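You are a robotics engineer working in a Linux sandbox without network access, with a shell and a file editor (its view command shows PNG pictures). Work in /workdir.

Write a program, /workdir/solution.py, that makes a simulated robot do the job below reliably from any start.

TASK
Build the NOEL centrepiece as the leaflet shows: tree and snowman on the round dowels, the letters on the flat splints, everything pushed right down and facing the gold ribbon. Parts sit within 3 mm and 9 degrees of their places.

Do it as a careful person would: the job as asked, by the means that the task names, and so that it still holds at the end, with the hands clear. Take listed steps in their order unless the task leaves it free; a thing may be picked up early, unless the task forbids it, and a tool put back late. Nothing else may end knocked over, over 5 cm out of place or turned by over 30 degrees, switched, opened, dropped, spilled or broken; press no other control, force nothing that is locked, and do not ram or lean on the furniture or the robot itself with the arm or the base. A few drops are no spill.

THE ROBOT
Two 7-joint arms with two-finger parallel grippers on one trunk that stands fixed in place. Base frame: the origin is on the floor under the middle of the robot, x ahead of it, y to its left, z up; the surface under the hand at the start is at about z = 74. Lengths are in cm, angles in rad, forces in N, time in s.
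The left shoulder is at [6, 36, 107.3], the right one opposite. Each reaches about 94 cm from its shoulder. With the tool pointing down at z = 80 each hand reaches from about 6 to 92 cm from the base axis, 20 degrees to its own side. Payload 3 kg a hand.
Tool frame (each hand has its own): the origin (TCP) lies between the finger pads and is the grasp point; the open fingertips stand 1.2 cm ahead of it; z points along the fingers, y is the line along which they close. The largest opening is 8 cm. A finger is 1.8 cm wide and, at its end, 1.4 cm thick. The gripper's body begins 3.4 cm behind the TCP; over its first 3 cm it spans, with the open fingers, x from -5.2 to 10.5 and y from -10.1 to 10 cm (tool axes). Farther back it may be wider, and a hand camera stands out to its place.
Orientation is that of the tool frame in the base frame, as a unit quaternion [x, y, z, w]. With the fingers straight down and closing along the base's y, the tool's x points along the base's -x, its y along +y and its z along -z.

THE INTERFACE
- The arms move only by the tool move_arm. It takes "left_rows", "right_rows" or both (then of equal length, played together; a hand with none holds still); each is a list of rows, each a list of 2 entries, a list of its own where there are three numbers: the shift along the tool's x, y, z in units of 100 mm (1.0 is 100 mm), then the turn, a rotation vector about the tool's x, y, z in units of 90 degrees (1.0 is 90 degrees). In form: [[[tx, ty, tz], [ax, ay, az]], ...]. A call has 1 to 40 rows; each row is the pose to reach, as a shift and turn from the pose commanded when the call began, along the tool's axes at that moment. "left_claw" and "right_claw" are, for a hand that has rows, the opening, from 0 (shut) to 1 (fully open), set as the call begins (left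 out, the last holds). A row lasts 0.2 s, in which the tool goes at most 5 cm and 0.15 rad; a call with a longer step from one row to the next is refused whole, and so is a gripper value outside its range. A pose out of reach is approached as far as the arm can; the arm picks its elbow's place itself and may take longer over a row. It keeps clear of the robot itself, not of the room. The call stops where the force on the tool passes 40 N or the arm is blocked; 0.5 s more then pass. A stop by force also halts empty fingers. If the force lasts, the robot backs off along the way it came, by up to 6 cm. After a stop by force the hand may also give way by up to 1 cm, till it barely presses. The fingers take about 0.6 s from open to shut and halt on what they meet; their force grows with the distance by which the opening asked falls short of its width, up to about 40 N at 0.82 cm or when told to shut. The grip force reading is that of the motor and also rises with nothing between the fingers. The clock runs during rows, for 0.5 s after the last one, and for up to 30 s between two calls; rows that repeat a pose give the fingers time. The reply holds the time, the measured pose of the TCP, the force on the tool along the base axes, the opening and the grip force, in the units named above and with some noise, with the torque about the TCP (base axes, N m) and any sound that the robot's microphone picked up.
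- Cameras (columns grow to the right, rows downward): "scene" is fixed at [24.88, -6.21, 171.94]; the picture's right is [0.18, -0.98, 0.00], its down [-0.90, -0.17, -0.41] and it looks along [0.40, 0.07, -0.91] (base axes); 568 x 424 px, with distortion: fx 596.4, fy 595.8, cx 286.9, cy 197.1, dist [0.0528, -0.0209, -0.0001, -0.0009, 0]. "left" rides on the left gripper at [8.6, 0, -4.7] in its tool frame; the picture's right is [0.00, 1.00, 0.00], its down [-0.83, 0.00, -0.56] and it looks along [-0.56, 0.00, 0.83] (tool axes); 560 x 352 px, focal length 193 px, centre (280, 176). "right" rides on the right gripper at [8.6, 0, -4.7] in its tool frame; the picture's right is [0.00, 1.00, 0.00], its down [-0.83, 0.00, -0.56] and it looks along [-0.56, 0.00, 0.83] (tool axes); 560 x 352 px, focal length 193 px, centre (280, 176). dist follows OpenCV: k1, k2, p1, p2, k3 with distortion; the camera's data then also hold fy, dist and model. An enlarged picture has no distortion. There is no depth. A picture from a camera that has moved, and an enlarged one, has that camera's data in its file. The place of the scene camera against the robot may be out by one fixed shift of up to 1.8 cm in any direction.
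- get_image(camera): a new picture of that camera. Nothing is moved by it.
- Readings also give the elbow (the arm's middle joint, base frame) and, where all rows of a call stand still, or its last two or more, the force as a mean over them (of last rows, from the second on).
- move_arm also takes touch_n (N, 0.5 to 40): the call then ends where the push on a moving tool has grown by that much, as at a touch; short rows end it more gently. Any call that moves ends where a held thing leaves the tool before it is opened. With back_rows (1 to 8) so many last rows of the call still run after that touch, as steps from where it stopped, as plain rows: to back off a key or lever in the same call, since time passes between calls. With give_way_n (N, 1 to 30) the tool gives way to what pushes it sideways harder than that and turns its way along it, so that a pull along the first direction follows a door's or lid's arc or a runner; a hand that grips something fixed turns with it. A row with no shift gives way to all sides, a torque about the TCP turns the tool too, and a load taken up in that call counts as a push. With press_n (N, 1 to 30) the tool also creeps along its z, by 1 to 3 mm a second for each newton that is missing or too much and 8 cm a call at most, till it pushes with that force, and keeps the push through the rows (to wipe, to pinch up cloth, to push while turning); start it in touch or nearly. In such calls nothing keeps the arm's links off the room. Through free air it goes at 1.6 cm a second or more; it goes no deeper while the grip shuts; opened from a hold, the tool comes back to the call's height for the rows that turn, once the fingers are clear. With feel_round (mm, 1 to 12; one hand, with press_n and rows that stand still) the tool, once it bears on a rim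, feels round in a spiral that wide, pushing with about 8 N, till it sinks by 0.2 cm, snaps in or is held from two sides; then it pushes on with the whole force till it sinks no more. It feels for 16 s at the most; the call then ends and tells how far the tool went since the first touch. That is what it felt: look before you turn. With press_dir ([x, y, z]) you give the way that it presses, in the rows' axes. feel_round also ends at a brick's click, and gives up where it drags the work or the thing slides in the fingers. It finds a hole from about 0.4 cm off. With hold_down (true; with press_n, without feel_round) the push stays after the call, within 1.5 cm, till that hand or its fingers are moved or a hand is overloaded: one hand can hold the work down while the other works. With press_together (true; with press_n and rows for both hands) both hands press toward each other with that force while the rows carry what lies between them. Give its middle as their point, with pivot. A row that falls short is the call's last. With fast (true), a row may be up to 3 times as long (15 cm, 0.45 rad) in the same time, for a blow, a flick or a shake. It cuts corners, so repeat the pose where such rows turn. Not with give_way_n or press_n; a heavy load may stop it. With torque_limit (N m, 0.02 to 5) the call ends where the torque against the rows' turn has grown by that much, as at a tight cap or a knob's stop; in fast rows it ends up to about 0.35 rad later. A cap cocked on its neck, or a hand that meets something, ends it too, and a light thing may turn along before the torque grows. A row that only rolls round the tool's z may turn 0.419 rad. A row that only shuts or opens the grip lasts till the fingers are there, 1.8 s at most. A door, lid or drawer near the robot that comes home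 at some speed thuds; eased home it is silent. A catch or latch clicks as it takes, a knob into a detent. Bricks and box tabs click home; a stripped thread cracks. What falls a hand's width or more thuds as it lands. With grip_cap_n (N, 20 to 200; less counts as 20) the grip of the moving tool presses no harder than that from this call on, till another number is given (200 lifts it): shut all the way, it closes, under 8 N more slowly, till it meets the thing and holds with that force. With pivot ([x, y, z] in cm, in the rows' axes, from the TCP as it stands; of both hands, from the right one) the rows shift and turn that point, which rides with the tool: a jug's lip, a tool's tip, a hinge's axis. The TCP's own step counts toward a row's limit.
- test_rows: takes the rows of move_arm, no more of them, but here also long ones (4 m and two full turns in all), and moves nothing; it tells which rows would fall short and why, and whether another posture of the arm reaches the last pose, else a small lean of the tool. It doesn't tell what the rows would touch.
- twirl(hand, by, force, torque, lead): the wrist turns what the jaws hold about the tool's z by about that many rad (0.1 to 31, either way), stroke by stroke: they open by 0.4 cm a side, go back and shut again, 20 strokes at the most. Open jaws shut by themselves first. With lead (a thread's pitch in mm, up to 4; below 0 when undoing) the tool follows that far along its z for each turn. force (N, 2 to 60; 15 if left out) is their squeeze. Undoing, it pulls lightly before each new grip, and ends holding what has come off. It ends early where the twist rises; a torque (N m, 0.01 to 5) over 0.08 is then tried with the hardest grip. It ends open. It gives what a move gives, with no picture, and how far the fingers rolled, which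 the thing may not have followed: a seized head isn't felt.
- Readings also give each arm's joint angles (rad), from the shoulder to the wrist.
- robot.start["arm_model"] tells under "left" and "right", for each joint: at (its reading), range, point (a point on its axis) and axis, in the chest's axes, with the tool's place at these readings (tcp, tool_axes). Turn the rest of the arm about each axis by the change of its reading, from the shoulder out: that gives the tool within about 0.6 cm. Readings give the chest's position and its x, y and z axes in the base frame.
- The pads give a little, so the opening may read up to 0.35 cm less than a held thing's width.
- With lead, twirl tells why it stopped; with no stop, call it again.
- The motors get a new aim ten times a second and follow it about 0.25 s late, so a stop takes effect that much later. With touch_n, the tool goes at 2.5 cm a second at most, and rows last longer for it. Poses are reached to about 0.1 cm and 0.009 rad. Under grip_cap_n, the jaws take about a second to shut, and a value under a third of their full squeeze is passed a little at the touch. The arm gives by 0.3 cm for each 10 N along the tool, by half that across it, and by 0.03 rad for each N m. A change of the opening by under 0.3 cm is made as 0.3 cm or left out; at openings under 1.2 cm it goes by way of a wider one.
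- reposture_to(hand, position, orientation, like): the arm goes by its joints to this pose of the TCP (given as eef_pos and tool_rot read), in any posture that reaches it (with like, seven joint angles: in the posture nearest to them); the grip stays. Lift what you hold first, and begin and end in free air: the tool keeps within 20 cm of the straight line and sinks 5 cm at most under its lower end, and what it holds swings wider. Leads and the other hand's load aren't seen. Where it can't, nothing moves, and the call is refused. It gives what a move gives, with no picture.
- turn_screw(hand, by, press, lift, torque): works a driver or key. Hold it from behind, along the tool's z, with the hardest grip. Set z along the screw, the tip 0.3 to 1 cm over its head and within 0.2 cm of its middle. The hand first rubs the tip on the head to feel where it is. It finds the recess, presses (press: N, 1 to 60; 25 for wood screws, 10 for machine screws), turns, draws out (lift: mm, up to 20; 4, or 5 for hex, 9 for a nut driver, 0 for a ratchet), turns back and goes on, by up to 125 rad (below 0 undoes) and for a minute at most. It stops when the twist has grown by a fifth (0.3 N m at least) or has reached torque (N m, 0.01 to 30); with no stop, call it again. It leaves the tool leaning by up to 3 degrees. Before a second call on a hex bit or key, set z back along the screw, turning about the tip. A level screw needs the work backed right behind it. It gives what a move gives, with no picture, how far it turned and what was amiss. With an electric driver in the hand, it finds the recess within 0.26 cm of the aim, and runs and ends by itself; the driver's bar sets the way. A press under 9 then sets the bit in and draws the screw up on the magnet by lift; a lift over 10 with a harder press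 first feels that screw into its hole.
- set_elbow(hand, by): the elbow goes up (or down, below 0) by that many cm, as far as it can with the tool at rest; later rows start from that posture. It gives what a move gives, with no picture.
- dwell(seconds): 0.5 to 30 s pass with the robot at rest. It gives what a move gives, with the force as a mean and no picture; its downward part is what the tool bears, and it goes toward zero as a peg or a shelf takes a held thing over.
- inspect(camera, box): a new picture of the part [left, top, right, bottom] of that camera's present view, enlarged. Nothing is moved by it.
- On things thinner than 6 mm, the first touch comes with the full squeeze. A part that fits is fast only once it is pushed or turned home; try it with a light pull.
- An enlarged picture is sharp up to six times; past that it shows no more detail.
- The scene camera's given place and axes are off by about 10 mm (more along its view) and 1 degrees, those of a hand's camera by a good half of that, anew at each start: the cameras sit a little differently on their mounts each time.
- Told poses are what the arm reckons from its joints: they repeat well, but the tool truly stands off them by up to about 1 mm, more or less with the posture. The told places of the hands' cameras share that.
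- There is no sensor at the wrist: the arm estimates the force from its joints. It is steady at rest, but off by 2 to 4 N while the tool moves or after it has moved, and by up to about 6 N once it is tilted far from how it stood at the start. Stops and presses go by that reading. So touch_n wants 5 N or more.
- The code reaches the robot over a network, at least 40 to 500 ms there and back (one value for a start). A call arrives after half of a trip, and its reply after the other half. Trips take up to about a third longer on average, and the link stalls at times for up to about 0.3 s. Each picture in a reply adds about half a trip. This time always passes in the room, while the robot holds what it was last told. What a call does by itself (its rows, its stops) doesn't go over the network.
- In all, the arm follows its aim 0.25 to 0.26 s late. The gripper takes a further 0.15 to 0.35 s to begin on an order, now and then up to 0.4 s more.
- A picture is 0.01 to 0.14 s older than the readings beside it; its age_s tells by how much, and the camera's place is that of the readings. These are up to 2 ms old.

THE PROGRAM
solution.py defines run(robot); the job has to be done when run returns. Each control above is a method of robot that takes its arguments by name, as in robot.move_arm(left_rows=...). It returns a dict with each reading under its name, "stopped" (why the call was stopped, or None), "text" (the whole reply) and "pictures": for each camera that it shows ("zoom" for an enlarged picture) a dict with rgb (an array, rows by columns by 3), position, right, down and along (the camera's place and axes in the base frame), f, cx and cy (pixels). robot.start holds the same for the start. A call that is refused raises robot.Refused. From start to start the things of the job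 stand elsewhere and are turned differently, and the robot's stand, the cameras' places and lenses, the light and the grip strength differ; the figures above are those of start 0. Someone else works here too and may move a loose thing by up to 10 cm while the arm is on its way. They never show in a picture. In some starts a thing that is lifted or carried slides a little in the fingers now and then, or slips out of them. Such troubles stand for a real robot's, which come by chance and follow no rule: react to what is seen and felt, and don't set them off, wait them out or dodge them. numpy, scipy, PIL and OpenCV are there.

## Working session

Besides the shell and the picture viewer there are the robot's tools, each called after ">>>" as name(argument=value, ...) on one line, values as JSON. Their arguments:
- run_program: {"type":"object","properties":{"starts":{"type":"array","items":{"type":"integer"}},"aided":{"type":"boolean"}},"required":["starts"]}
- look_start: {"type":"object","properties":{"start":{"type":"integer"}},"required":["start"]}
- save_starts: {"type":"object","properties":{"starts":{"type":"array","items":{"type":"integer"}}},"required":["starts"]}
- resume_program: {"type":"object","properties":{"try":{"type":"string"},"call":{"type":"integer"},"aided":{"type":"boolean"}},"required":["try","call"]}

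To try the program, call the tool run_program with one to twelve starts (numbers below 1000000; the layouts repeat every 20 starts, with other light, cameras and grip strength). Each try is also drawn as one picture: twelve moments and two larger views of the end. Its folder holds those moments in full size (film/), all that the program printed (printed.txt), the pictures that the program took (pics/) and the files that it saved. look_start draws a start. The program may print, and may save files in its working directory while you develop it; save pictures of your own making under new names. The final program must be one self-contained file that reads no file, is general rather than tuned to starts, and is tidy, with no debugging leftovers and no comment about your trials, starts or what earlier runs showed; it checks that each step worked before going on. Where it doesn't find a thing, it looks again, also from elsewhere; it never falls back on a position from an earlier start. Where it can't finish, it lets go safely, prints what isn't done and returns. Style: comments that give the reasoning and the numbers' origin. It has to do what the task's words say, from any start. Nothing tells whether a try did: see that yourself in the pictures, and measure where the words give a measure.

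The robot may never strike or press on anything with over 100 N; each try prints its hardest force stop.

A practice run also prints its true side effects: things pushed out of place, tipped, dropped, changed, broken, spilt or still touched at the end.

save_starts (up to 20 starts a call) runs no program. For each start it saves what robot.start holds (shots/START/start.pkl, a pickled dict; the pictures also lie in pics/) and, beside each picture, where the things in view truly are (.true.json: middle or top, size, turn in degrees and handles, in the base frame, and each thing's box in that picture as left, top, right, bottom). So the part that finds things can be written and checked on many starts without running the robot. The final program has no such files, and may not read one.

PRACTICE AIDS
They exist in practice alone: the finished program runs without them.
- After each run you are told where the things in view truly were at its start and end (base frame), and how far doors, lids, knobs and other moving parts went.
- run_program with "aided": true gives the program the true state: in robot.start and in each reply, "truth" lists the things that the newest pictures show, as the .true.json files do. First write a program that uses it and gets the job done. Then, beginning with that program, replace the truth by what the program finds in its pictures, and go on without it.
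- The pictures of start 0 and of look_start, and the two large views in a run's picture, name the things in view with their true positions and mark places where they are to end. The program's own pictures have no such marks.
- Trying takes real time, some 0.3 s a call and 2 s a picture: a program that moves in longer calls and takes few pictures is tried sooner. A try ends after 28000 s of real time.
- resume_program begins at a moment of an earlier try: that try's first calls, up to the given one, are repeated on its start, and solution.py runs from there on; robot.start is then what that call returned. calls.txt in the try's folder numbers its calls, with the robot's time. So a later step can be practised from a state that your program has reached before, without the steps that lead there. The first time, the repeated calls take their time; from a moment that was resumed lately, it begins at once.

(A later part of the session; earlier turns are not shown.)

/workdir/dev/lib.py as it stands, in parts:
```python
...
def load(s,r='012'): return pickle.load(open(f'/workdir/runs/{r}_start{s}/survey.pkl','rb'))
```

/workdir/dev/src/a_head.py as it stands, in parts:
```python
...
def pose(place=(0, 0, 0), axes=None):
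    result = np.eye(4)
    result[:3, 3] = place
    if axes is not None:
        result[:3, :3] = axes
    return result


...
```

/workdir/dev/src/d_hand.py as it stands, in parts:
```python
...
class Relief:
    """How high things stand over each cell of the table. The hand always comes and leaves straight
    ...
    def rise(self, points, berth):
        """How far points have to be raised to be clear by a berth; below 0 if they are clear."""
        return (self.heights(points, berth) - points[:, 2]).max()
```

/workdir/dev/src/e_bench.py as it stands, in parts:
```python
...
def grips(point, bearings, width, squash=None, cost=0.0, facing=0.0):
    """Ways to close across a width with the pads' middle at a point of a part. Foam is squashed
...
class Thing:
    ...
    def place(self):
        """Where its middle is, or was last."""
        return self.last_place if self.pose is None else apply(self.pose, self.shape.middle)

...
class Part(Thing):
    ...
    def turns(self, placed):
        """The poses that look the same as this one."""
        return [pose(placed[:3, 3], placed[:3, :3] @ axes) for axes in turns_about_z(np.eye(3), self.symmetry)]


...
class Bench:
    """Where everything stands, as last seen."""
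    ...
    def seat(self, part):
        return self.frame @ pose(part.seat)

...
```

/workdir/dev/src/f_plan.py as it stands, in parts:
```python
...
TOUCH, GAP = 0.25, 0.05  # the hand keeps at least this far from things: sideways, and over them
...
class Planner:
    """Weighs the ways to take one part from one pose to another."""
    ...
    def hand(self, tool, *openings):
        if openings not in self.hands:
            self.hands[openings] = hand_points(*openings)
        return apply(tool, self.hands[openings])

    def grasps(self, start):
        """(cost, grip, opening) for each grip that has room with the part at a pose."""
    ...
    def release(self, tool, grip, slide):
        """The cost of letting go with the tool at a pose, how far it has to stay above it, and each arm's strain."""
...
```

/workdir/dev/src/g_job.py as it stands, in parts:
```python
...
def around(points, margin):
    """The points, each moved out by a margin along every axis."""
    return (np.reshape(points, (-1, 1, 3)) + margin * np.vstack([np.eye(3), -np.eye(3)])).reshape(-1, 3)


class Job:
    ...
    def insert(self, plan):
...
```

```bash
cd /workdir/dev/src; cat e_bench.py f_plan.py
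```

```text
# ---------------------------------------------------------------- what is on the table

UPRIGHT = [np.eye(3)]
LEANING = UPRIGHT + turns_about_z(turn(EX * 0.42), 8)  # a flat part may lie across the board's edge
ANY_BEARING = np.arange(24) * np.pi / 12
ACROSS, ALONG = (np.pi / 2, -np.pi / 2), (0, np.pi)  # closing on a part's front and back, or on its sides
PITCHES = np.radians((0, 12, -12, 24, -24, 36, -36, 48, -48, 58, -58))
HOLE_DEPTH = 2.1

Grip = namedtuple("Grip", "tool width shut cost")  # the tool's pose in the part's frame


def grips(point, bearings, width, squash=None, cost=0.0, facing=0.0):
    """Ways to close across a width with the pads' middle at a point of a part. Foam is squashed
    by so much; without a squash the jaws shut with their least force. Facing is the cost of
    a camera that can't see the part's front."""
    found = []
    for bearing, pitch in itertools.product(bearings, PITCHES):
        axes = turn(EZ * bearing) @ turn(EY * pitch) @ DOWN
        found.append(Grip(pose(point - PAD_MIDDLE * axes[:, 2], axes), width, width - squash if squash else 0,
                          cost + facing * (1 - np.cos(bearing)) / 2))
    return found


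class Thing:
    """Something to be found in the pictures. Its pose is None as long as that is unknown."""

    def __init__(self, name, shape, stances):
        self.name, self.shape, self.stances = name, shape, stances
        self.pose = self.last_place = None

    def place(self):
        """Where its middle is, or was last."""
        return self.last_place if self.pose is None else apply(self.pose, self.shape.middle)

    def lose(self):
        self.last_place, self.pose = self.place(), None


class Part(Thing):
    """A piece of the kit. Its seat is in the plinth's frame, on a peg or in a hole. It fits in
    that many turns (symmetry), and may be let go that far over its seat to slide down (slide)."""

    def __init__(self, name, shape, stances, symmetry, holds, seat, peg=None, slide=0.0, foam=True):
        super().__init__(name, shape, stances)
        self.symmetry, self.grips, self.seat = symmetry, holds, np.asarray(seat, float)
        self.peg, self.slide, self.foam = peg, slide, foam
        self.height = shape.corners[:, 2].max()
        # How far it travels from its first touch of the peg or the hole to its seat.
        self.depth = peg.seat[2] + peg.height - self.seat[2] if peg else HOLE_DEPTH
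        self.done = False

    def turns(self, placed):
        """The poses that look the same as this one."""
        return [pose(placed[:3, 3], placed[:3, :3] @ axes) for axes in turns_about_z(np.eye(3), self.symmetry)]


def tier(name, shape, level, dowel):
    # The pads have to reach the rim, which is only 0.7 high. A deep squash squeezes big round
    # parts out sideways, so these get about 6 N. The palm meets the dowel before the lower tiers
    # are down: once they are 1.5 cm on, they slide the rest.
    width = 2 * shape.corners[:, 0].max()
    squash = 1.15 if width > 3 else None
    holds = grips(EZ * 1.1, ANY_BEARING, width, squash) + grips(EZ * 1.35, ANY_BEARING, width, squash, 0.5)
    return Part(name, shape, LEANING, 24, holds, HOLES[0] + EZ * level, dowel, slide=7.3 - level)


def letter(name, shape, symmetry, splint, tops, side):
    """A letter is held on its faces near one of its tops, or on its sides: (middle, height, width)."""
    holds = [grip for u in tops for z in (5.3, 5.8) for grip in grips((0, -u, z), ACROSS, 2.0, cost=0.1 * abs(u) + z - 5.3)]
    holds += grips((0, -side[0], side[1]), ALONG, side[2], 1.1 if side[2] > 3 else None, 0.6)
    stances = turns_about_z(np.eye(3), 30 // symmetry, 2 * np.pi / symmetry)
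    return Part(name, shape, stances, symmetry, holds, splint.seat + EZ * HOLE_DEPTH, splint)


def kit():
    """The parts in the leaflet's order. Among the splints and the letters that is free: the palm
    has no room beside the snowman, so the splint and the letter there are held by their sides,
    which needs an empty rack for the one and no neighbour for the other."""
    dowels = [Part(f"the {name}'s dowel", DOWEL, [], 24, grips(EZ * 8.8, ANY_BEARING, 0.6),
                   hole - EZ * HOLE_DEPTH, slide=0.5, foam=False) for name, hole in zip(("tree", "snowman"), HOLES)]
    splint_holds = grips(EZ * 3.0, ACROSS, 0.3) + grips(EZ * 3.0, ALONG, 0.8, cost=0.8)
    n, o, e, l = (Part(f"the {name}'s splint", SPLINT, [], 2, splint_holds, hole - EZ * HOLE_DEPTH, slide=0.6, foam=False)
                  for name, hole in zip("NOEL", HOLES[2:]))
    tiers = [tier(f"the {size} tier", shape, 2 * k, dowels[0])
             for k, (size, shape) in enumerate(zip(("largest", "large", "small", "smallest"), TIERS))]
    clear_of_nose = [bearing for bearing in ANY_BEARING if abs(np.sin(bearing)) < 0.72]
    return [*dowels, *tiers,
            Part("the star", STAR, turns_about_z(np.eye(3), 12, np.pi), 2, grips(EZ * 3.2, ACROSS, 1.0),
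                 HOLES[0] + EZ * 8, dowels[0], foam=False),
            Part("the body", BODY, UPRIGHT, 1, grips(EZ * 2.28, ANY_BEARING, 5.0, 1.3, facing=0.8),
                 HOLES[1], dowels[1], slide=4.0),
            Part("the head", HEAD, UPRIGHT, 1, grips(EZ * 1.78, clear_of_nose, 3.9, 1.3, facing=0.8),
                 HOLES[1] + EZ * 4.5, dowels[1], slide=0.5),
            Part("the hat", HAT, LEANING, 24, grips(EZ * 1.4, ANY_BEARING, 2.22) + grips(EZ * 1.7, ANY_BEARING, 2.22, cost=0.3),
                 HOLES[1] + EZ * 8, dowels[1]),
            o, n, e, l,
            letter("the N", LETTER_N, 1, n, (0, 3.6), (1.8, 5.0, 5.1)),
            letter("the L", LETTER_L, 1, l, (-1.4,), (-1.4, 5.2, 1.6)),
            letter("the O", LETTER_O, 2, o, (0, -0.8, 0.8), (0, 4.0, 5.1)),
            letter("the E", LETTER_E, 1, e, (0, -1.35, 1.35), (0, 5.3, 4.5))]


def overlap(a, b):
    """Whether two (shape, pose) pairs claim the same room."""
    (one, here), (other, there) = a, b
    if np.linalg.norm(apply(here, one.middle) - apply(there, other.middle)) > one.radius + other.radius:
        return False
    return other.holds(apply(inverse(there) @ here, one.core)) or one.holds(apply(inverse(here) @ there, other.core))


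class Bench:
    """Where everything stands, as last seen."""
    CELL = 0.3
    SURE = 0.45  # a shape is there if this share of its edges shows; chance gives up to about a third

    def __init__(self, plinth):
        self.frame = pose(plinth[:3, 3], turn(EZ * yaw_of(plinth)))
        self.parts = kit()
        self.leaflet = Thing("the leaflet", LEAFLET, [turn(EZ * yaw) for yaw in np.radians(np.arange(-21, 22, 1.5))])
        stances = turns_about_z(np.eye(3), 18, np.pi)
        # Each rack with what it holds and where.
        self.racks = [(Thing("the dowels' rack", DOWEL_RACK, stances), DOWEL, (1.92, -1.92)),
                      (Thing("the splints' rack", SPLINT_RACK, stances), SPLINT, (-3.9, -1.3, 1.3, 3.9))]
        self.things = [self.leaflet, *(rack for rack, _, _ in self.racks), *self.parts]

    def solids(self, *but):
        """The shape and pose of all that is known."""
        return [(BOARD, self.frame), (PLINTH, self.frame)] + [
            (thing.shape, thing.pose) for thing in self.things if thing.pose is not None and thing not in but]

    def relief(self, *but):
        return Relief(self.solids(*but), self.frame[2, 3] + TABLE_TOP)

    def cells(self, low, high, cell):
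        """Points on the table, the board and the plinth, in a rectangle of the plinth's frame."""
        grid = np.mgrid[low[0]:high[0]:cell, low[1]:high[1]:cell].reshape(2, -1).T
        off_board, off_plinth = np.max(np.abs(grid - (3, 0)) - (15, 38), 1), np.max(np.abs(grid) - (6.2, 12.8), 1)
        levels = ((TABLE_TOP, off_board > -1), (BOARD_TOP, (off_board < 1) & (off_plinth > 0)), (0, off_plinth < 1))
        return apply(self.frame, np.vstack([np.insert(grid[where], 2, z, 1) for z, where in levels]))

    def seat(self, part):
        return self.frame @ pose(part.seat)

    def fit(self, thing, guess, views, **options):
        return fit(thing.shape, guess, views, self.solids(thing, self.leaflet)[1:], **options)

    def candidates(self, thing, cells, views):
        """Scored poses for a thing that clash with nothing known."""
        found = []
        for guess in search(thing.shape, thing.stances, cells, views):
            chosen = best_views(views, apply(guess, thing.shape.middle))
            placed, score, seen = self.fit(thing, guess, chosen, spread=(0.5, 0.5, 0.5, 0.2, 0.2, 0.2))
            if (score > self.SURE and seen > 3 * thing.shape.radius
                    and not any(overlap((thing.shape, placed), solid) for solid in self.solids())):
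                found.append((score, thing, placed))
        return found

    def find_leaflet(self, views):
        cells = self.cells((24, -20), (44, 20), 0.5)
        fits = [fit(LEAFLET, guess, views, reaches=(1, 0.6, 0.3, 0.2), spread=(1, 1, 0.1, 0.005, 0.005, 0.05))
                for guess in search(LEAFLET, self.leaflet.stances, cells, views, tile=40)]
        placed, score, _ = max(fits, key=lambda entry: entry[1], default=(None, 0, 0))
        if score > self.SURE:
            self.leaflet.pose = placed

    def find_in_racks(self, views):
        for rack, shape, places in self.racks:
            sticks = [part for part in self.parts if part.shape is shape]
            for stick, y in zip(sticks, places if rack.pose is not None else ()):
                if stick.pose is None and stick.last_place is None:
                    guess = rack.pose @ pose((0, y, 0))
                    placed, score, _ = self.fit(stick, guess, best_views(views, apply(guess, shape.middle)),
                                                spread=(0.1, 0.1, 0.1, 0.04, 0.04, 0.05), pivot=np.zeros(3))
                    if score > 0.8 * self.SURE:  # wood shows poorly against its rack
                        stick.pose = placed

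    def find(self, views):
        """Looks for all that is missing. A small letter or tier also fits on a bigger one, so things of
        one paint are shared out among their candidates together."""
        if self.leaflet.pose is None:
            self.find_leaflet(views)
        missing = [thing for thing in self.things[1:] if thing.pose is None and thing.stances]
        ground = self.cells((-18, -50), (32, 50), self.CELL)
        for paint in dict.fromkeys(thing.shape.paint for thing in missing):
            cells = painted_cells(paint, ground, views, self.CELL)
            options = [self.candidates(thing, cells, views) for thing in missing if thing.shape.paint == paint]
            shares = ([entry for entry in share if entry] for share in itertools.product(*([*o, None] for o in options)))
            for share in sorted(shares, key=lambda share: -sum(entry[0] for entry in share)):
                if not any(overlap((a.shape, here), (b.shape, there))
                           for (_, a, here), (_, b, there) in itertools.combinations(share, 2)):
                    for _, thing, placed in share:
                        thing.pose = placed
                    break
        for thing in (thing for thing in missing if thing.pose is not None):
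            chosen = best_views(views, thing.place())
            if thing.shape.paint == "white":
                thing.pose = turn_ball(thing.shape, thing.pose, chosen, self.solids(thing))
            thing.pose = self.settled(thing, self.fit(thing, thing.pose, chosen, reaches=(0.25, 0.15, 0.1),
                                                      spread=(0.2, 0.2, 0.2, 0.1, 0.1, 0.1))[0])
        self.find_in_racks(views)

    @staticmethod
    def settled(thing, placed):
        """A thing that seems to lean by under 7 degrees stands upright."""
        if tilt_of(placed) > 0.12:
            return placed
        return pose(apply(placed, thing.shape.middle), turn(EZ * yaw_of(placed))) @ pose(-thing.shape.middle)

    def refit(self, thing, views, close=True):
        """Fits a thing where it last stood. Returns whether it is there; one that is hidden is taken to be."""
        placed, score, seen = self.fit(thing, thing.pose, views, spread=(0.3, 0.3, 0.07, 0.03, 0.03, 0.1), slack=0.02)
        if seen > 2 * thing.shape.radius:
            if score < 0.75 * self.SURE:
                thing.lose()
            elif close or gap(placed, thing.pose)[0] > 0.3:
                thing.pose = placed
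        return thing.pose is not None

    def faults(self, part, placed):
        """What is wrong with a part's pose, by the task's 3 mm and 9 degrees less what a fit may be out."""
        off = apply(inverse(self.frame), apply(placed, part.shape.middle)) - part.seat - part.shape.middle
        turned = min(abs(wrap(yaw_of(p) - yaw_of(self.frame))) for p in part.turns(placed)) if part.symmetry < 3 else 0
        return [text for text, wrong in (("not pushed down", abs(off[2]) > 0.3), ("off its place", np.hypot(*off[:2]) > 0.45),
                                         ("turned", turned > 0.11), ("leaning", tilt_of(placed) > 0.14)) if wrong]
# ---------------------------------------------------------------- choosing a grip

# The goal is the part's pose. The hand opens to `opening`, and lets go `rise` over the goal.
Plan = namedtuple("Plan", "cost arm part grip opening goal rise")
TOUCH, GAP = 0.25, 0.05  # the hand keeps at least this far from things: sideways, and over them
LET_GO = 0.3  # how far each finger opens past a part to let it go


def crowding(relief, points):
    """A cost for coming close to things."""
    return sum(cost for berth, cost in ((0.5, 1.0), (0.75, 0.4), (1.25, 0.2)) if relief.rise(points, berth) > 0)


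class Planner:
    """Weighs the ways to take one part from one pose to another."""

    def __init__(self, bench, arms, part):
        self.bench, self.arms, self.part = bench, arms, part
        self.around = bench.relief(part)
        self.hands, self.releases = {}, {}

    def hand(self, tool, *openings):
        if openings not in self.hands:
            self.hands[openings] = hand_points(*openings)
        return apply(tool, self.hands[openings])

    def grasps(self, start):
        """(cost, grip, opening) for each grip that has room with the part at a pose."""
        itself = Relief([(self.part.shape, start)], 0)
        for grip in self.part.grips:
            options = []
            for room, cost in ((0.7, 0), (0.4, 0.5)):
                opening = min(grip.width + 2 * room, FULL_OPENING)
                points = self.hand(start @ grip.tool, opening)
                closed = self.hand(start @ grip.tool, grip.width)
                if max(self.around.rise(points, TOUCH), self.around.rise(closed, 0), itself.rise(points, 0)) < -GAP:
                    options.append((grip.cost + cost + crowding(self.around, points), grip, opening))
            if options:
                yield min(options, key=lambda option: option[0])

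    def release(self, tool, grip, slide):
        """The cost of letting go with the tool at a pose, how far it has to stay above it, and each arm's strain."""
        key = (np.round(tool, 2) + 0.0).tobytes(), grip.width, slide
        if key not in self.releases:
            points = self.hand(tool, grip.width, grip.width + 2 * LET_GO)
            rise = max(self.around.rise(points, TOUCH) + GAP, 0)
            cost = 0.1 * rise + crowding(self.around, points + EZ * (rise + GAP)) if rise <= slide else np.inf
            self.releases[key] = cost, rise, [arm.strain(shifted(tool, EZ * rise)) for arm in self.arms]
        return self.releases[key]

    def plans(self, start, goals, slide=0.0):
        """The ways from a pose to any of the goals, the best first."""
        found = []
        for cost, grip, opening in self.grasps(start):
            for k, arm in enumerate(self.arms):
                taking = cost + arm.strain(start @ grip.tool)
                for goal in goals if taking < np.inf else ():
                    leaving, rise, strains = self.release(goal @ grip.tool, grip, slide)
                    if leaving + strains[k] < np.inf:
                        found.append(Plan(taking + leaving + strains[k], arm, self.part, grip, opening, goal, rise))
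        return sorted(found, key=lambda plan: plan.cost)

    def to_seat(self, start):
        return self.plans(start, self.part.turns(self.bench.seat(self.part)), self.part.slide)

    def free_spots(self, count=4):
        """Points on the board with the most room round them, near ones first, 5 cm apart or more."""
        bench = self.bench
        cells = apply(bench.frame, np.mgrid[-8:15:1.0, -34:35:1.0, BOARD_TOP:0:9].reshape(3, -1).T)
        vacant = np.uint8(self.around.grown[0] < cells[0, 2] + 0.1)
        room = cv2.distanceTransform(vacant, cv2.DIST_L2, 5)[tuple(self.around.cells(cells).T)] * Relief.CELL
        merit = np.minimum(room, 7) - 0.1 * np.linalg.norm(cells - self.part.place(), axis=1)
        spots = []
        for k in np.argsort(-merit):
            if room[k] > 4 and len(spots) < count and all(np.linalg.norm(cells[k] - spot) >= 5 for spot in spots):
                spots.append(cells[k])
        return spots

    def stood_on(self, spot):
        """The part standing on a spot, in eight turns."""
        return [pose(spot - axes @ (self.part.shape.middle * (1, 1, 0)), axes) for axes in turns_about_z(np.eye(3), 8)]
```

```bash
cd /workdir/dev/src; cat g_job.py
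```

```text
# ---------------------------------------------------------------- the job

BERTH = 1.5  # what the hand and its load keep from all things on their way
HOVER = 6.0  # from here the camera shows a part with its neighbours
TOUCH_FORCE = 8.0  # twice the error of the force reading
# Hand poses for calibration, over the plinth: x, y to the arm's side, z, yaw to that side, pitch.
# Turns about all axes tell the camera's place on the hand from the plinth's place.
CALIBRATION = ((-8, 9, 17, 0, 0), (0, 5, 17, 1.2, 0), (3, 0, 16, 0, 0.3), (-1, -9, 16, -0.2, 0),
               (-7, 0, 16, 0, -0.35), (0, -5, 17, -1.3, 0), (2, 0, 17, -2.9, 0))
# Where to aim again after a miss: a slot takes its splint from 1.1 mm across and 2 mm along.
NUDGES = ((0, 0, 0), (0, 0, 0), (0.13, 0, 0), (-0.13, 0, 0), (0, 0.22, 0), (0, -0.22, 0))


def viewpoint(target, yaw, back, height):
    """The tool pose that has the camera so far back from and over a target."""
    tool = tool_pose((0, 0, 0), yaw)
    return shifted(tool, target + turn(EZ * yaw) @ (-back, 0, height) - apply(tool, MOUNT[:3, 3]))


def around(points, margin):
    """The points, each moved out by a margin along every axis."""
    return (np.reshape(points, (-1, 1, 3)) + margin * np.vstack([np.eye(3), -np.eye(3)])).reshape(-1, 3)


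class Job:
    def __init__(self, robot):
        self.arms = []
        self.arms += [Arm(robot, name, self.arms) for name in ("left", "right")]
        self.bench = None

    # ------------------------------------------------------------ getting about

    def route(self, arm, start, goal, load, relief):
        """Up, across as low as is clear, and down."""
        points = hand_points(arm.width, load.grip.width if load else FULL_OPENING)
        if load:
            points = np.vstack([points, apply(load.pose, load.part.shape.skin)])
        path = [start, *arm.between(start, [goal], 1.0, 0.08)]
        height = BERTH + max(p[2, 3] + relief.rise(apply(p, points), BERTH) for p in path)
        return [at_height(p, max(p[2, 3], height)) for p in (start, goal)]

    def over(self, arm, goal):
        """The way from here to a goal, or to as near over it as is clear."""
        return self.route(arm, arm.aim, goal, arm.load, self.bench.relief())

    def park(self, arm):
        """Puts a hand high and out to its side, where the other arm never needs the room."""
        home = tool_pose((36, 44 * arm.side, 112))
        if gap(arm.aim, home)[0] > 2:
            arm.move(*self.over(arm, home) if self.bench else (at_height(arm.aim, 108), home))

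    def call(self, arm):
        """Makes room for an arm."""
        for other in self.arms:
            if other is not arm:
                self.park(other)

    # ------------------------------------------------------------ looking

    def find_plinth(self):
        for x, y in ((36, 24), (46, 20), (30, 30)):
            for arm in self.arms:
                arm.move(at_height(arm.aim, 112), tool_pose((x, y * arm.side, 112)))
            plinth = guess_plinth([arm.picture() for arm in self.arms])
            if plinth is not None:
                yield plinth

    def calibrate(self, arm, plinth):
        """Finds the camera's mount and white from the plinth's holes. Returns the plinth's pose, or None."""
        self.call(arm)
        views, pixels = [], []
        for x, y, z, yaw, pitch in CALIBRATION:
            goal = tool_pose(plinth[:3, 3] + (x, y * arm.side, z), yaw * arm.side, EY * pitch)
            if arm.reaches(goal):
                arm.move(goal)
                views.append(arm.picture(around(apply(plinth, PLINTH.corners * (1, 1, 0)), 0.5)))
        # The plinth's outline looks the same from both ends; its holes don't.
        flips = [(p, [match_holes(view, p) for view in views]) for p in (plinth, plinth @ pose(axes=turn(EZ * np.pi)))]
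        plinth, matches = max(flips, key=lambda flip: sum(score for _, score in flip[1]))
        pixels = [holes for holes, _ in matches]
        if np.isfinite(pixels).sum() < 2 * 20:
            return None
        mount, plinth, miss = calibrate(views, pixels, plinth)
        if miss > 0.08:
            return None
        arm.mount, arm.gains = mount, white_gains(views, plinth)
        return plinth

    def look_round(self, arm, target, back=14, height=30, turned=0.0):
        """Wide views of a place from four sides."""
        self.call(arm)
        views = []
        for yaw in (-3.0, -1.55, 0, 1.4):
            goal = viewpoint(target, (yaw + turned) * arm.side, back, height)
            way = self.over(arm, goal) if self.bench else [at_height(arm.aim, goal[2, 3]), goal]
            if arm.reaches(*way):
                arm.move(*way)
                views.append(arm.panorama())
        return views

    def prepare(self):
        """Calibrates both cameras on the plinth, and finds everything else with them."""
        for guess in self.find_plinth():
            views, plinths = [], []
            for arm in self.arms:
                plinths.append(self.calibrate(arm, guess))
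                if plinths[-1] is None:
                    break
                views += self.look_round(arm, apply(plinths[-1], (4, 0, BOARD_TOP)) + EY * 23 * arm.side)
            else:
                self.bench = Bench(pose(np.mean(plinths, 0)[:3, 3], plinths[0][:3, :3]))
                self.bench.find(views)
                return
        raise Mishap("the plinth was not found")

    def find_missing(self):
        """Looks for what is missing: where it was last, then all over, from new sides each time."""
        bench = self.bench
        sides = [apply(bench.frame, (4, y, BOARD_TOP)) for y in (23, -23, 0)]
        for turned, back, height in ((0, 14, 30), (0.5, 11, 26), (-0.5, 16, 34)):
            missing = [thing for thing in bench.things if thing.pose is None]
            last = [np.r_[thing.last_place[:2], sides[0][2]] for thing in missing if thing.last_place is not None]
            for target in last[:1] + sides:
                if all(thing.pose is not None for thing in missing):
                    return
                arm = min(self.arms, key=lambda arm: np.linalg.norm(arm.shoulder - target))
                bench.find(self.look_round(arm, target, back, height, turned))

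    def views_of(self, arm, points, tool):
        """Close views of points from both sides of a tool pose. The arm keeps its posture, so its
        small errors are the same in these views as in the work that follows."""
        views = []
        for side in (4, -4):
            way = self.over(arm, shifted(tool, side * unit(tool[:3, 1] * (1, 1, 0))))
            if arm.reaches(*way):
                arm.move(*way)
                views.append(arm.picture(points))
        return views

    def in_hand(self, arm):
        """The pose of the held part in the tool frame. It may have slid or tipped between the pads."""
        part, grip, last = arm.load
        view = arm.picture(around(apply(arm.measured @ last, part.shape.corners), 0.8))
        # The pads give: the opening reads 1.7 mm under what the pictures show.
        squash = (min((arm.width + 0.17) / grip.width, 1), 0.04) if part.foam else (1, 1e-4)
        pads, best = pose(EZ * PAD_MIDDLE), (None, 0)
        for slid, tipped in itertools.product((0, 0.6, -0.6, 1.2), (0, 0.2, -0.2)):
            guess = shifted(view.tool @ pads @ pose(axes=turn(EY * tipped)) @ inverse(pads) @ last, -EZ * slid)
            placed, score, _ = self.bench.fit(
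                part, guess, [view], spread=(0.15, 0.08, 0.12, 0.02, 0.06, 0.05), axes=view.tool[:3, :3],
                pivot=apply(inverse(last), EZ * PAD_MIDDLE), squash=squash, slack=1e-3)
            best = max(best, (inverse(view.tool) @ placed, score), key=lambda entry: entry[1])
            if best[1] > 0.6:
                break
        if best[1] < 0.3 or arm.width < 0.08:
            raise Mishap("it is not in the hand")
        distance, angle = gap(best[0], last)
        if distance > 0.3 or angle > 0.1:
            arm.load = Load(part, grip, best[0])
        return best[0]

    def sight(self, arm, part, hover):
        """Where a part's hole opens, or its peg ends, as this hand sees it."""
        bench, peg = self.bench, part.peg
        mouth = apply(bench.frame, part.seat + EZ * part.depth)
        views = self.views_of(arm, around(mouth, 2.5 if peg else 1.5), hover)
        if peg:
            placed, score, _ = bench.fit(peg, peg.pose, views, spread=(0.3, 0.3, 0.1, 0.03, 0.03, 0.05),
                                         pivot=EZ * peg.height, slack=0.02)
            if score < 0.3:
                peg.lose()
                raise Mishap(f"{peg.name} is not in its place")
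            peg.pose = placed
            return apply(placed, EZ * peg.height)
        seen = [hole_near(view, mouth) for view in views]
        return np.mean([point for point in seen if point is not None] or [mouth], 0)

    def examine(self, arm, part):
        """Looks at a part on its seat from the front. It is done if it sits as it should."""
        bench, guess = self.bench, part.pose
        views = self.views_of(arm, around(apply(guess, part.shape.corners), 1.0), viewpoint(part.place(), 0, 11, 13))
        fits = [bench.fit(part, shifted(guess, EZ * z), views, spread=(0.25, 0.25, 0.3, 0.05, 0.05, 0.15), slack=0.02)
                for z in np.arange(0, part.slide + 1.1, 0.5)]
        placed, score, _ = max(fits, key=lambda entry: entry[1])
        if score < 0.35:
            part.lose()
            raise Mishap("it is not on its seat")
        part.pose = placed
        faults = bench.faults(part, placed)
        part.done = not faults
        if faults:
            raise Mishap("it is " + " and ".join(faults))

    # ------------------------------------------------------------ handling

    def feasible(self, plans, limit=np.inf):
        """The best of the plans that its arm can follow all the way."""
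        tried = []
        for plan in plans:
            arm, part = plan.arm, plan.part
            grasp, release = part.pose @ plan.grip.tool, shifted(plan.goal @ plan.grip.tool, EZ * plan.rise)
            if plan.cost > limit or len(tried) == 15:
                break
            if any(other is arm and gap(grasp, a)[1] + gap(release, b)[1] < 0.2 for other, a, b in tried):
                continue
            tried.append((arm, grasp, release))
            self.call(arm)
            load, hover = Load(part, plan.grip, inverse(plan.grip.tool)), shifted(release, EZ * (part.depth + 4 - plan.rise))
            if arm.reaches(*self.over(arm, shifted(grasp, EZ * HOVER)), grasp,
                           *self.route(arm, grasp, hover, load, self.bench.relief(part)), release):
                return plan
        return None

    def next_step(self, part):
        """The plan that seats a part or, failing that, makes this easier: standing the part
        elsewhere, or a neighbour that is in the fingers' way."""
        planner = Planner(self.bench, self.arms, part)
        direct = planner.to_seat(part.pose)
        for limit in (3.2, np.inf):
            plan = self.feasible(direct, limit)
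            for spot in planner.free_spots() if not plan and part.stances else ():
                onward = [(planner.to_seat(goal)[:1], goal) for goal in planner.stood_on(spot)]
                steps = [step._replace(cost=max(step.cost, after[0].cost) + 0.1 * after[0].cost)
                         for after, goal in onward if after for step in planner.plans(part.pose, [goal])[:10]]
                plan = self.feasible(sorted(steps, key=lambda step: step.cost), limit - 0.3)
                if plan:
                    break
            loose = [other for other in self.bench.parts if other.stances and not other.done and other is not part
                     and other.pose is not None and np.linalg.norm(other.place() - part.place()) < 9]
            for other in sorted(loose, key=lambda other: np.linalg.norm(other.place() - part.place())) if not plan else ():
                mover = Planner(self.bench, self.arms, other)
                goals = [goal for spot in mover.free_spots(8) if np.linalg.norm(spot - part.place()) > 10
                         for goal in mover.stood_on(spot)]
                plan = self.feasible(mover.plans(other.pose, goals), limit)
                if plan:
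                    break
            if plan:
                return plan
        raise Mishap("there is no room for a grip")

    def pick(self, plan):
        arm, part, grip, bench = plan.arm, plan.part, plan.grip, self.bench
        arm.move(*self.over(arm, shifted(part.pose @ grip.tool, EZ * HOVER)), opening=plan.opening)
        # Someone may have moved things meanwhile: look before going down, and again before closing.
        wide, views = arm.picture(), [arm.picture(around(apply(part.pose, part.shape.corners), 1.5))]
        near = [other for other in bench.parts if other is not part and not other.done and other.pose is not None
                and np.linalg.norm(other.place() - part.place()) < 14]
        if not all([bench.refit(part, views), *(bench.refit(other, [wide], False) for other in near)]):
            raise Mishap("something has been moved")
        if not any(free is grip for _, free, _ in Planner(bench, self.arms, part).grasps(part.pose)):
            raise Mishap("the grip has no room")
        grasp = part.pose @ grip.tool
        arm.move(at_height(grasp, arm.aim[2, 3]), shifted(grasp, EZ * 4))
        if arm.attempt(grasp, step=0.5, touch_n=TOUCH_FORCE) and arm.measured[2, 3] > grasp[2, 3] + 0.2:
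            raise Mishap("the fingers met something")
        views.append(arm.picture(around(apply(part.pose, part.shape.corners), 0.8)))
        if not bench.refit(part, views):
            raise Mishap("it has moved")
        shift = (part.pose @ grip.tool - arm.measured)[:3, 3] * (1, 1, 0)
        if np.linalg.norm(shift) > 0.08:
            arm.move(shifted(arm.aim, shift), step=0.3)
        held = inverse(arm.measured) @ part.pose
        arm.claw(grip.shut, grip_cap_n=200 if grip.shut else 20)
        # The jaws centre the part and square it to the pads.
        slid = (held @ grip.tool)[:3, 3] * (1, 0, 1)
        arm.load = Load(part, grip, pose(slid) @ inverse(grip.tool))
        part.lose()
        arm.move(shifted(arm.aim, EZ * 3), step=0.5, touch_n=2 * TOUCH_FORCE)
        arm.move(*self.over(arm, arm.aim))
        self.in_hand(arm)

    def lower(self, arm, goal, step):
        """Lowers the held part to a pose, or till it touches. Returns how far over that pose it stays."""
        why = arm.attempt(goal @ inverse(self.held), step=step, touch_n=TOUCH_FORCE)
        if why and "left the tool" in why:
            raise Mishap(why)
        self.held = self.in_hand(arm)
        return (arm.measured @ self.held)[2, 3] - goal[2, 3]

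    def let_go(self, arm, placed):
        part, grip, _ = arm.load
        arm.claw(grip.width + 2 * LET_GO)
        part.pose, arm.load = placed, None
        arm.move(shifted(arm.aim, EZ * 3), step=0.8)

    def insert(self, plan):
        arm, part, seat = plan.arm, plan.part, plan.goal
        planner = Planner(self.bench, self.arms, part)
        for nudge in NUDGES:
            hover = shifted(seat @ inverse(arm.load.pose), EZ * (part.depth + 4))
            entry = pose(self.sight(arm, part, hover) + self.bench.frame[:3, :3] @ nudge, seat[:3, :3])
            arm.move(*self.over(arm, hover))
            for height in (1.2, 0.35):
                self.held = self.in_hand(arm)
                arm.move(shifted(entry, EZ * height) @ inverse(self.held), step=1.5, touch_n=TOUCH_FORCE)
            # A loose dowel is drawn upright by what goes onto it; a splint stays as it was seen.
            end = seat if part.peg and part.peg.shape is DOWEL else at_height(entry, seat[2, 3])
            rise = planner.release(end @ inverse(self.held), plan.grip, part.slide)[1]
            if rise > part.slide + 0.3:
                raise Mishap("it has slid too far in the fingers")
            if self.lower(arm, shifted(entry, -EZ * 0.7), 0.12) < 0.3:
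                # Where the hand has room, go 1 mm past the seat: the arm's give makes that 3 N.
                if self.lower(arm, shifted(end, EZ * (min(rise, part.slide) or -0.1)), 0.25) < 0.35:
                    self.let_go(arm, end)
                    return self.examine(arm, part)
            arm.move(at_height(arm.aim, hover[2, 3]), step=1.0)
        raise Mishap("it won't go on")

    def set_down(self, plan):
        arm = plan.arm
        arm.move(*self.over(arm, plan.goal @ inverse(arm.load.pose)))
        self.held = self.in_hand(arm)
        arm.move(shifted(plan.goal, EZ * 0.8) @ inverse(self.held), step=1.5)
        self.lower(arm, shifted(plan.goal, -EZ * 0.05), 0.2)
        self.let_go(arm, plan.goal)

    def recover(self):
        """After a mishap: lifts the hands clear, and stands what they still hold on a free spot."""
        for arm in self.arms:
            try:
                arm.move(*self.over(arm, arm.aim))
                if arm.load:
                    part, grip, _ = arm.load
                    part.last_place = arm.measured[:3, 3]
                    held = self.in_hand(arm)
                    planner = Planner(self.bench, [arm], part)
                    goals = [goal for spot in planner.free_spots() for goal in planner.stood_on(spot)]
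                    for goal in sorted(goals, key=lambda goal: sum(planner.release(goal @ inverse(held), grip, 0.3)[2])):
                        if arm.reaches(*self.over(arm, goal @ inverse(held)), goal @ inverse(held)):
                            self.set_down(Plan(0, arm, part, grip, 0, goal, 0))
                            break
            except Mishap:
                pass
            if arm.load:
                arm.claw(FULL_OPENING)
                arm.load = None

    def build(self, part):
        """Works on one part until it is done. Returns whether it is."""
        for _ in range(10):
            try:
                self.find_missing()
                if part.pose is None:
                    break
                plan = self.next_step(part)
                self.pick(plan)
                if plan.part is part and gap(plan.goal, self.bench.seat(part))[0] < 0.01:
                    self.insert(plan)
                    return True
                self.set_down(plan)
            except Mishap as mishap:
                print(f"{part.name}: {mishap}")
                self.recover()
        return False

    def work(self):
        self.prepare()
        for part in self.bench.parts:
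            if not part.done and not self.build(part):
                break
        for arm in self.arms:
            self.park(arm)
        undone = [part.name for part in self.bench.parts if not part.done]
        print("Not done: " + ", ".join(undone) if undone else "The centrepiece is built.")


def run(robot):
    Job(robot).work()
```

```bash
cd /workdir/dev; cat hook_log.py; cat sub.py; cat evalplan.py; cat lib.py; tail -30 ../runs/024_start4/log.txt; cat resume.txt
```

```text
# ---- dev hook: logging
import pickle, time, os, traceback
np.set_printoptions(precision=2,suppress=True,linewidth=200)
LOG=open('log.txt','w'); ST=dict(t=0,calls=0,n=0,truth=[]); FITS=[]
def log(*a): print('%4d %5.0f'%(ST['calls'],ST['t']),*a,file=LOG,flush=True)
class Spy:
    def __init__(s,r): s.r=r; s.start=r.start; s.Refused=r.Refused
    def __getattr__(s,k):
        f=getattr(s.r,k)
        def g(**kw):
            ST['calls']+=1
            r=f(**kw)
            ST['t']=r.get('time_s',ST['t'])
            if r.get('truth'): ST['truth']=r['truth']
            if k=='move_arm':
                n='left' if 'left_rows' in kw else 'right'
                tail=[l for l in r['text'].split('\n') if 'heard' in l or 'sound' in l]
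                if r['stopped'] or tail: log('   STOP',(r['stopped'] or '').split(';')[0][11:],tail,r[n+'_eef_pos'],r[n+'_contact_force'])
            if k=='test_rows' and 'short' in r['text']: log('   test',r['text'][:170])
            return r
        return g
def draw(shape,placed,view,others=(),warp=np.eye(4)):
    img=np.ascontiguousarray(np.uint8(np.clip(view.rgb,0,255)))
    index,crease,points,pixels,normals=outline(shape,warp@placed,view,[*others,*in_the_way(view,shape)])
    if len(index)<2: return img
    off,sure=find_edges(view,pixels,normals,shape.paints[index],crease,0.08*np.median(view.scale(points)))
    for p,s in zip(pixels,sure):
        cv2.circle(img,tuple(int(round(x)) for x in p*16),24,(0,255,255) if s>0.5 else (255,0,255),-1,cv2.LINE_AA,4)
    return img
_bfit=Bench.fit
def bfit(self,thing,guess,views,**o):
    r=_bfit(self,thing,guess,views,**o); FITS.append((thing,guess,views,o,r,self.solids(thing,self.leaflet)[1:])); return r
Bench.fit=bfit
def dump(tag,thing):
    F=[f for f in FITS if f[0] is thing]
    if not F: return ''
    thing,guess,views,o,(X,sc,seen),others=max(F,key=lambda f:f[4][1]); ST['n']+=1
    name='%03d_%s_%s'%(ST['n'],tag,thing.name[4:].replace("'s ",'_').replace(' ','_'))
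    os.makedirs('ov',exist_ok=True)
    if views: cv2.imwrite('ov/'+name+'.jpg',np.hstack([draw(thing.shape,X,v,others,squashed(v,o.get('squash',(1,))[0])) for v in views[:2]])[...,::-1])
    pickle.dump(dict(guess=guess,X=X,o=o,thing=thing.name,others=[(t.name,t.pose) for t in JOB[0].bench.things if t.pose is not None and t is not thing],frame=JOB[0].bench.frame,
        views=[dict(tool=v.tool,camera=v.camera,f=v.f,middle=v.middle,jpg=cv2.imencode('.png',np.uint8(np.clip(v.rgb,0,255)))[1],opening=v.opening,gains=v.gains,load=v.load and (v.load.part.name,v.load.pose)) for v in views]),open('ov/'+name+'.pkl','wb'))
    d=apply(X,thing.shape.middle)-apply(guess,thing.shape.middle)
    return '[%d] sc %.2f seen %.0f d %s r %s n%d'%(ST['n'],sc,seen,d,np.degrees(rotvec_of(X@inverse(guess))).round(1),len(F))
def wrapm(cls,name,after=None,before=None):
    f=getattr(cls,name)
    def g(self,*a,**k):
        if before: before(self,*a,**k)
        try: r=f(self,*a,**k)
        except Mishap as e:
            if after: after(self,'MISHAP',*a,**k)
            log('  MISHAP',name,e); raise
        if after: after(self,r,*a,**k)
        return r
    setattr(cls,name,g)
def pl(s,r,poses,**o):
    if r and 'short' in r: log('   play',r,'miss %.2f %.3f'%gap(poses[-1],s.measured),'trim',s.trim[:3,3])
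wrapm(Arm,'play',pl)
def clear(*a,**k): FITS.clear()
def say(p):
    g=p.grip.tool; y,l=yaw_and_lean(p.goal@g); y0,l0=yaw_and_lean(p.part.pose@g)
    return f"{p.part.name} {p.arm.name} cost {p.cost:.2f} w {p.grip.width:.1f} open {p.opening:.1f} at {(g[:3,3]+.3*g[:3,2]).round(1)} from {p.part.place().round(1)} yaw {np.degrees(y0):.0f} to {p.goal[:3,3].round(1)} yaw {np.degrees(y):.0f} lean {np.degrees(l[:2]).round()} rise {p.rise:.2f}"
def ih(s,r,arm):
    rel='' if isinstance(r,str) else 'rel %s %s'%(((r@arm.load.grip.tool)@pose(EZ*.3))[:3,3]-EZ*.3,np.degrees(rotvec_of(r@arm.load.grip.tool)).round(1))
    log('   hand w',arm.width,rel,dump('hand',arm.load.part).split(' d ')[0],'n',len(FITS),'z %.2f'%arm.measured[2,3],'F',arm.force)
wrapm(Job,'in_hand',ih,clear)
wrapm(Job,'sight',lambda s,r,arm,part,h: log('   sight',r if isinstance(r,str) else r-apply(s.bench.frame,part.seat+EZ*part.depth),dump('peg',part.peg) if part.peg else ''),clear)
wrapm(Job,'examine',lambda s,r,arm,part: log('  examine',part.name,'' if part.pose is None else (apply(inverse(s.bench.frame),part.place())-part.seat-part.shape.middle,'yaw %.1f tilt %.1f'%(np.degrees(yaw_of(part.pose)),np.degrees(tilt_of(part.pose)))),dump('exam',part).split(' d ')[0]),clear)
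wrapm(Job,'pick',None,lambda s,p: log('PICK',say(p)))
wrapm(Job,'lower',lambda s,r,arm,g,st: log('   lower',r if isinstance(r,str) else '%.2f lat %s'%(r,(arm.measured@s.held-g)[:2,3])))
wrapm(Job,'next_step'); wrapm(Job,'insert'); wrapm(Job,'set_down')
wrapm(Job,'calibrate',lambda s,r,arm,p: log('calib',arm.name,r if r is None or isinstance(r,str) else r[:3,3]))
def rf(s,r,thing,views,close=True):
    if close or not r: log('   refit',thing.name,r,dump('refit',thing))
wrapm(Bench,'refit',rf,clear)
def fnd(s,r,views):
    log('find: missing',[t.name for t in s.things if t.pose is None],'found',[(t.name,t.place().round(1).tolist(),round(np.degrees(tilt_of(t.pose)))) for t in ST['miss'] if t.pose is not None] if len(ST['miss'])<6 else '','cpu %.0f'%(time.process_time()-ST['c']))
    if len(ST['miss'])<6 or any(t.pose is None for t in s.things):
        ST['n']+=1; os.makedirs('ov',exist_ok=True)
        pickle.dump(dict(missing=[t.name for t in ST['miss']],poses=[t.pose for t in s.things],done=[p.done for p in s.parts],frame=s.frame,views=[dict(tool=v.tool,camera=v.camera,f=v.f,middle=v.middle,jpg=cv2.imencode('.jpg',np.uint8(np.clip(v.rgb,0,255)),[1,97])[1],opening=v.opening,gains=v.gains,load=None) for v in views]),open('ov/%03d_find.pkl'%ST['n'],'wb'))
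    FITS.clear()
def fnd0(s,views): ST['miss']=[t for t in s.things if t.pose is None]; ST['c']=time.process_time()
wrapm(Bench,'find',fnd,fnd0)
def checkpoint(s,part):
    pickle.dump(dict(frame=s.bench.frame,poses=[t.pose for t in s.bench.things],done=[p.done for p in s.bench.parts],arms=[(a.mount,a.gains,a.trim,a.aim) for a in s.arms],call=ST['calls']),open('state_%02d.pkl'%s.bench.parts.index(part),'wb'))
    log('== BUILD',s.bench.parts.index(part),part.name)
wrapm(Job,'build',None,checkpoint)
JOB=[]
def run(robot):
    job=Job(Spy(robot)); JOB.append(job); t0=time.time()
    if robot.start['time_s']>1:
        S=pickle.load(open(open('/workdir/dev/resume.txt').read().strip(),'rb'))
        def prepare():
            job.bench=Bench(S['frame'])
            for t,p in zip(job.bench.things,S['poses']): t.pose=p
            for t,d in zip(job.bench.parts,S['done']): t.done=d
            for a,v in zip(job.arms,S['arms']): a.mount,a.gains,a.trim,a.aim=v; a.read(robot.start)
        job.prepare=prepare
    job.work()
    log('END cpu %.0f real %.0f'%(time.process_time(),time.time()-t0))
def sub(f,a,b,n=1):
    f='/workdir/dev/'+f
    s=open(f).read(); assert a in s,(f,a); assert n!=1 or s.count(a)==1,('many',f,a); open(f,'w').write(s.replace(a,b))
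import sys,time; sys.path.insert(0,'/workdir/dev')
from evalsearch import *
import os
class R:
    start={n+k:v for n in('left','right') for k,v in (('_tool_rot',[0,1,0,0]),('_eef_pos',[50,0,100]),('_contact_force',[0,0,0]),('_gripper_width',8))}
arms=[]; arms+=[Arm(R,'left',arms),Arm(R,'right',arms)]
def bench_of(s):
    D,views=survey_views(s); b=Bench(D['cal']['left']['plinth']); f=f'/tmp/bench{s}.pkl'
    if os.path.exists(f):
        for t,p in zip(b.things,pickle.load(open(f,'rb'))): t.pose=p
    else:
        t0=time.time(); b.find(views); print('find %.1f'%(time.time()-t0),'missing',[t.name for t in b.things if t.pose is None])
        pickle.dump([t.pose for t in b.things],open(f,'wb'))
    return b
def say(p):
    g=p.grip.tool; y,l=yaw_and_lean(p.goal@g)
    return f"{p.part.name[4:]:16s} {p.arm.name[0]} cost {p.cost:.2f} w {p.grip.width:.1f} open {p.opening:.1f} at {(g[:3,3]+.3*g[:3,2]).round(1)} put yaw {np.degrees(y):.0f} lean {np.degrees(l[:2]).round()} rise {p.rise:.2f}"
if __name__=='__main__':
  for s in map(int,sys.argv[1:]):
    b=bench_of(s); print('start',s)
    for part in b.parts:
        t0=time.time(); P=Planner(b,arms,part).to_seat(part.pose)
        print(say(P[0]) if P else part.name+' NONE',len(P),'%.1fs'%(time.time()-t0))
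        part.pose=b.seat(part)
import sys,glob,pickle
G={}
for f in sorted(glob.glob('/workdir/dev/src/*.py')): exec(compile(open(f).read(),f,'exec'),globals())
np.set_printoptions(precision=3,suppress=True,linewidth=200)
class FakeArm:
    def __init__(s,mount,width=8,gains=None): s.mount=mount; s.width=width; s.load=None; s.gains=np.ones(3) if gains is None else gains
def mkview(d,mount,gains=None):
    cam=d['tool']@MOUNT
    return View(dict(position=cam[:3,3],right=cam[:3,0],down=cam[:3,1],along=cam[:3,2],f=d['f'],cx=d['middle'][0],cy=d['middle'][1],rgb=d['rgb']),FakeArm(mount,d['opening'],gains))
STARTS=(0,2,4,7,10,11,15,19)
def load(s,r='012'): return pickle.load(open(f'/workdir/runs/{r}_start{s}/survey.pkl','rb'))
   2   213    refit the largest tier True [1] sc 0.95 seen 29 d [0.05 0.01 0.06] r [-0.2  0.1  0.5] n1
   5   218    STOP row 2 (left hand): the held thing left the tool [] [50.92, 8.91, 76.41] [1.0, 1.0, 0.2]
  14   229    hand w 4.9 rel [0.14 0.03 0.  ] [ 0.4 -0.  -1. ] [2] sc 0.93 seen 24 n 1 z 78.43 F [ 1.3  0.5 -1. ]
  19   236    refit the largest tier True [3] sc 0.95 seen 30 d [ 0.11 -0.06  0.03] r [-0.1  0.1  1.2] n1
  22   241    STOP row 2 (left hand): the held thing left the tool [] [51.04, 8.8, 76.46] [0.8, 0.4, 0.2]
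  25   245    STOP row 2 (left hand): the held thing left the tool [] [51.04, 8.81, 76.49] [0.9, 0.3, 0.2]
  31   252    hand w 4.97 rel [0.15 0.03 0.07] [ 0.3 -0.  -0.6] [4] sc 0.93 seen 24 n 1 z 78.51 F [0.3 0.9 0.2]
  36   259    refit the largest tier True [5] sc 0.94 seen 30 d [ 0.04 -0.13 -0.  ] r [-0.1  0.   2.5] n1
  39   264    STOP row 2 (left hand): the held thing left the tool [] [51.11, 8.73, 76.54] [-0.4, -0.8, -0.4]
  48   273    hand w 4.72 rel [0.12 0.04 0.03] [ 0.7 -0.2 -0.9] [6] sc 0.93 seen 24 n 1 z 78.54 F [ 0.9 -0.7 -0.2]
  53   280    refit the largest tier True [7] sc 0.95 seen 29 d [ 0.11 -0.07  0.01] r [-0.1  0.   0.8] n1
  56   286    STOP row 2 (left hand): the held thing left the tool [] [51.2, 8.69, 76.51] [0.3, 0.7, -0.4]
  65   295    hand w 4.82 rel [0.1  0.03 0.07] [ 0.2 -0.  -0.9] [8] sc 0.95 seen 24 n 1 z 78.45 F [0.3 0.3 0.3]
  71   310    refit the large tier True [9] sc 0.97 seen 24 d [-0.03 -0.13  0.04] r [ 0.1 -0.2  2.6] n1
  74   315    STOP row 2 (right hand): the held thing left the tool [] [35.16, 28.18, 76.4] [0.7, 0.7, 0.6]
  83   324    hand w 3.96 rel [0.38 0.01 0.01] [-1.2  0.3 -0.6] [10] sc 0.91 seen 21 n 1 z 78.44 F [0.4 1.8 1. ]
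  88   332    refit the large tier False [11] sc 0.30 seen 23 d [ 0.45  0.49 -0.06] r [ 0.2 -1.2  1.3] n1
 109   356 find: missing [] found [('the large tier', [35.3, 28.6, 75.6], 22)] cpu 1
 111   365    play the arm fell short miss 26.69 1.449 trim [ 0.07 -0.02 -0.07]
/workdir/runs/021_start4/state_02.pkl
```

```bash
cd /workdir/dev; grep -n "star" ../runs/021_start4/log.txt | head -20; tail -25 ../runs/021_start4/log.txt | cut -c1-200; cat > /tmp/star.py <<'E'
import sys; sys.path.insert(0,'/workdir/dev')
from lib import *
from evalplan import arms,say
S=pickle.load(open('/workdir/runs/021_start4/state_06.pkl','rb'))
b=Bench(S['frame'])
for t,p in zip(b.things,S['poses']): t.pose=p
for t,d in zip(b.parts,S['done']): t.done=d
st=b.parts[6]
print(st.pose, [(t.name,(t.place()-st.place()).round(1)) for t in b.things if np.linalg.norm(t.place()-st.place())<16])
P=Planner(b,arms,st)
print(len(list(P.grasps(st.pose))))
for g in st.grips[:11]:
    pts=P.hand(st.pose@g.tool,2.4); it=Relief([(st.shape,st.pose)],0)
    print(P.around.rise(pts,TOUCH),it.rise(pts,0), [P.release(x@g.tool,g,0)[:2] for x in st.turns(b.seat(st))])
E
python3 /tmp/star.py
```

```text
131: 410   520 == BUILD 6 the star
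 376   476 == BUILD 5 the smallest tier
 377   476 PICK the smallest tier left cost 1.13 w 2.6 open 4.0 at [0.  0.  1.1] from [42.8  8.9 75.8] yaw -76 to [48.4 -2.8 83.6] yaw -90 lean [ 0. -0.] rise 0.00
 380   482    refit the smallest tier True [57] sc 0.99 seen 13 d [ 0.03 -0.03  0.01] r [-0.2  0.1  0.4] n1
 383   487    refit the smallest tier True [58] sc 0.98 seen 24 d [0.02 0.01 0.01] r [-0.1 -0.1  1.5] n1
 387   493    hand w 1.66 rel [-0.1   0.05  0.03] [-0.4  2.3  0.3] [59] sc 0.85 seen 9 n 1 z 79.29 F [0.3 1.2 0.5]
 393   498    sight [-0.05 -0.13 -0.03] [60] sc 0.97 seen 13 d [-0.03  0.04 -0.01] r [ 0.1 -0.3  0.2] n1
 395   500    hand w 1.66 rel [-0.1   0.05  0.03] [-0.4  2.3  0.3] [61] sc 0.79 seen 9 n 1 z 91.95 F [0.4 0.1 0.4]
 397   502    hand w 1.66 rel [-0.11  0.05  0.03] [-0.4  2.3  0.3] [62] sc 0.84 seen 9 n 1 z 89.09 F [-1.   1.   0.1]
 400   507    hand w 2.59 rel [-0.11  0.01  0.04] [-0.6  1.9  0.3] [63] sc 0.90 seen 10 n 1 z 87.16 F [0.2 0.6 1.2]
 400   507    lower 0.06 lat [-0.01 -0.04]
 402   510    hand w 2.59 rel [-0.09  0.01  0.02] [-0.7  1.3 -0.1] [64] sc 0.90 seen 9 n 1 z 85.05 F [1.8 1.1 1.8]
 402   510    lower 0.14 lat [ 0.03 -0.07]
 410   520   examine the smallest tier (array([-0.02, -0.07,  0.09]), 'yaw -15.3 tilt 0.4') [65] sc 0.88 seen 25
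 410   520 == BUILD 6 the star
 410   520   MISHAP next_step there is no room for a grip
 412   531   MISHAP next_step there is no room for a grip
 414   541   MISHAP next_step there is no room for a grip
 416   551   MISHAP next_step there is no room for a grip
 418   560   MISHAP next_step there is no room for a grip
 420   570   MISHAP next_step there is no room for a grip
 422   579   MISHAP next_step there is no room for a grip
 424   588   MISHAP next_step there is no room for a grip
 426   596   MISHAP next_step there is no room for a grip
 428   605   MISHAP next_step there is no room for a grip
 431   618 END cpu 164 real 452
[[ 0.992 -0.123  0.    62.336]
 [ 0.123  0.992  0.    13.718]
 [ 0.     0.     1.    74.644]
 [ 0.     0.     0.     1.   ]] [("the dowels' rack", array([-3.1,  3.3, -1. ])), ('the star', array([0., 0., 0.]))]
0
0.18496632664063384 -2.5881644716992156 [(0.0, 0), (0.0, 0)]
0.35657792285338985 -2.6835939328147447 [(0.0, 0), (0.0, 0)]
0.5948214804135858 -2.727605913817044 [(0.0, 0), (0.0, 0)]
0.4813549501486989 -2.88506747604886 [(0.0, 0), (0.0, 0)]
1.5732403853154011 -2.854882026833721 [(0.0, 0), (0.0, 0)]
0.5538440536871576 -3.0281641335239584 [(0.0, 0), (0.0, 0)]
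2.420840558114179 -3.1241256323733495 [(0.0, 0), (0.0, 0)]
0.5708771118028153 -3.345875985485776 [(0.0, 0), (0.0, 0)]
3.3182586582148303 -3.2906107181488693 [(inf, np.float64(0.2889458511033524)), (0.0, 0)]
1.37380550398926 -3.97245648260963 [(0.0, 0), (0.0, 0)]
4.739530251944629 -4.000196987506541 [(0.2, 0), (0.0, 0)]
```

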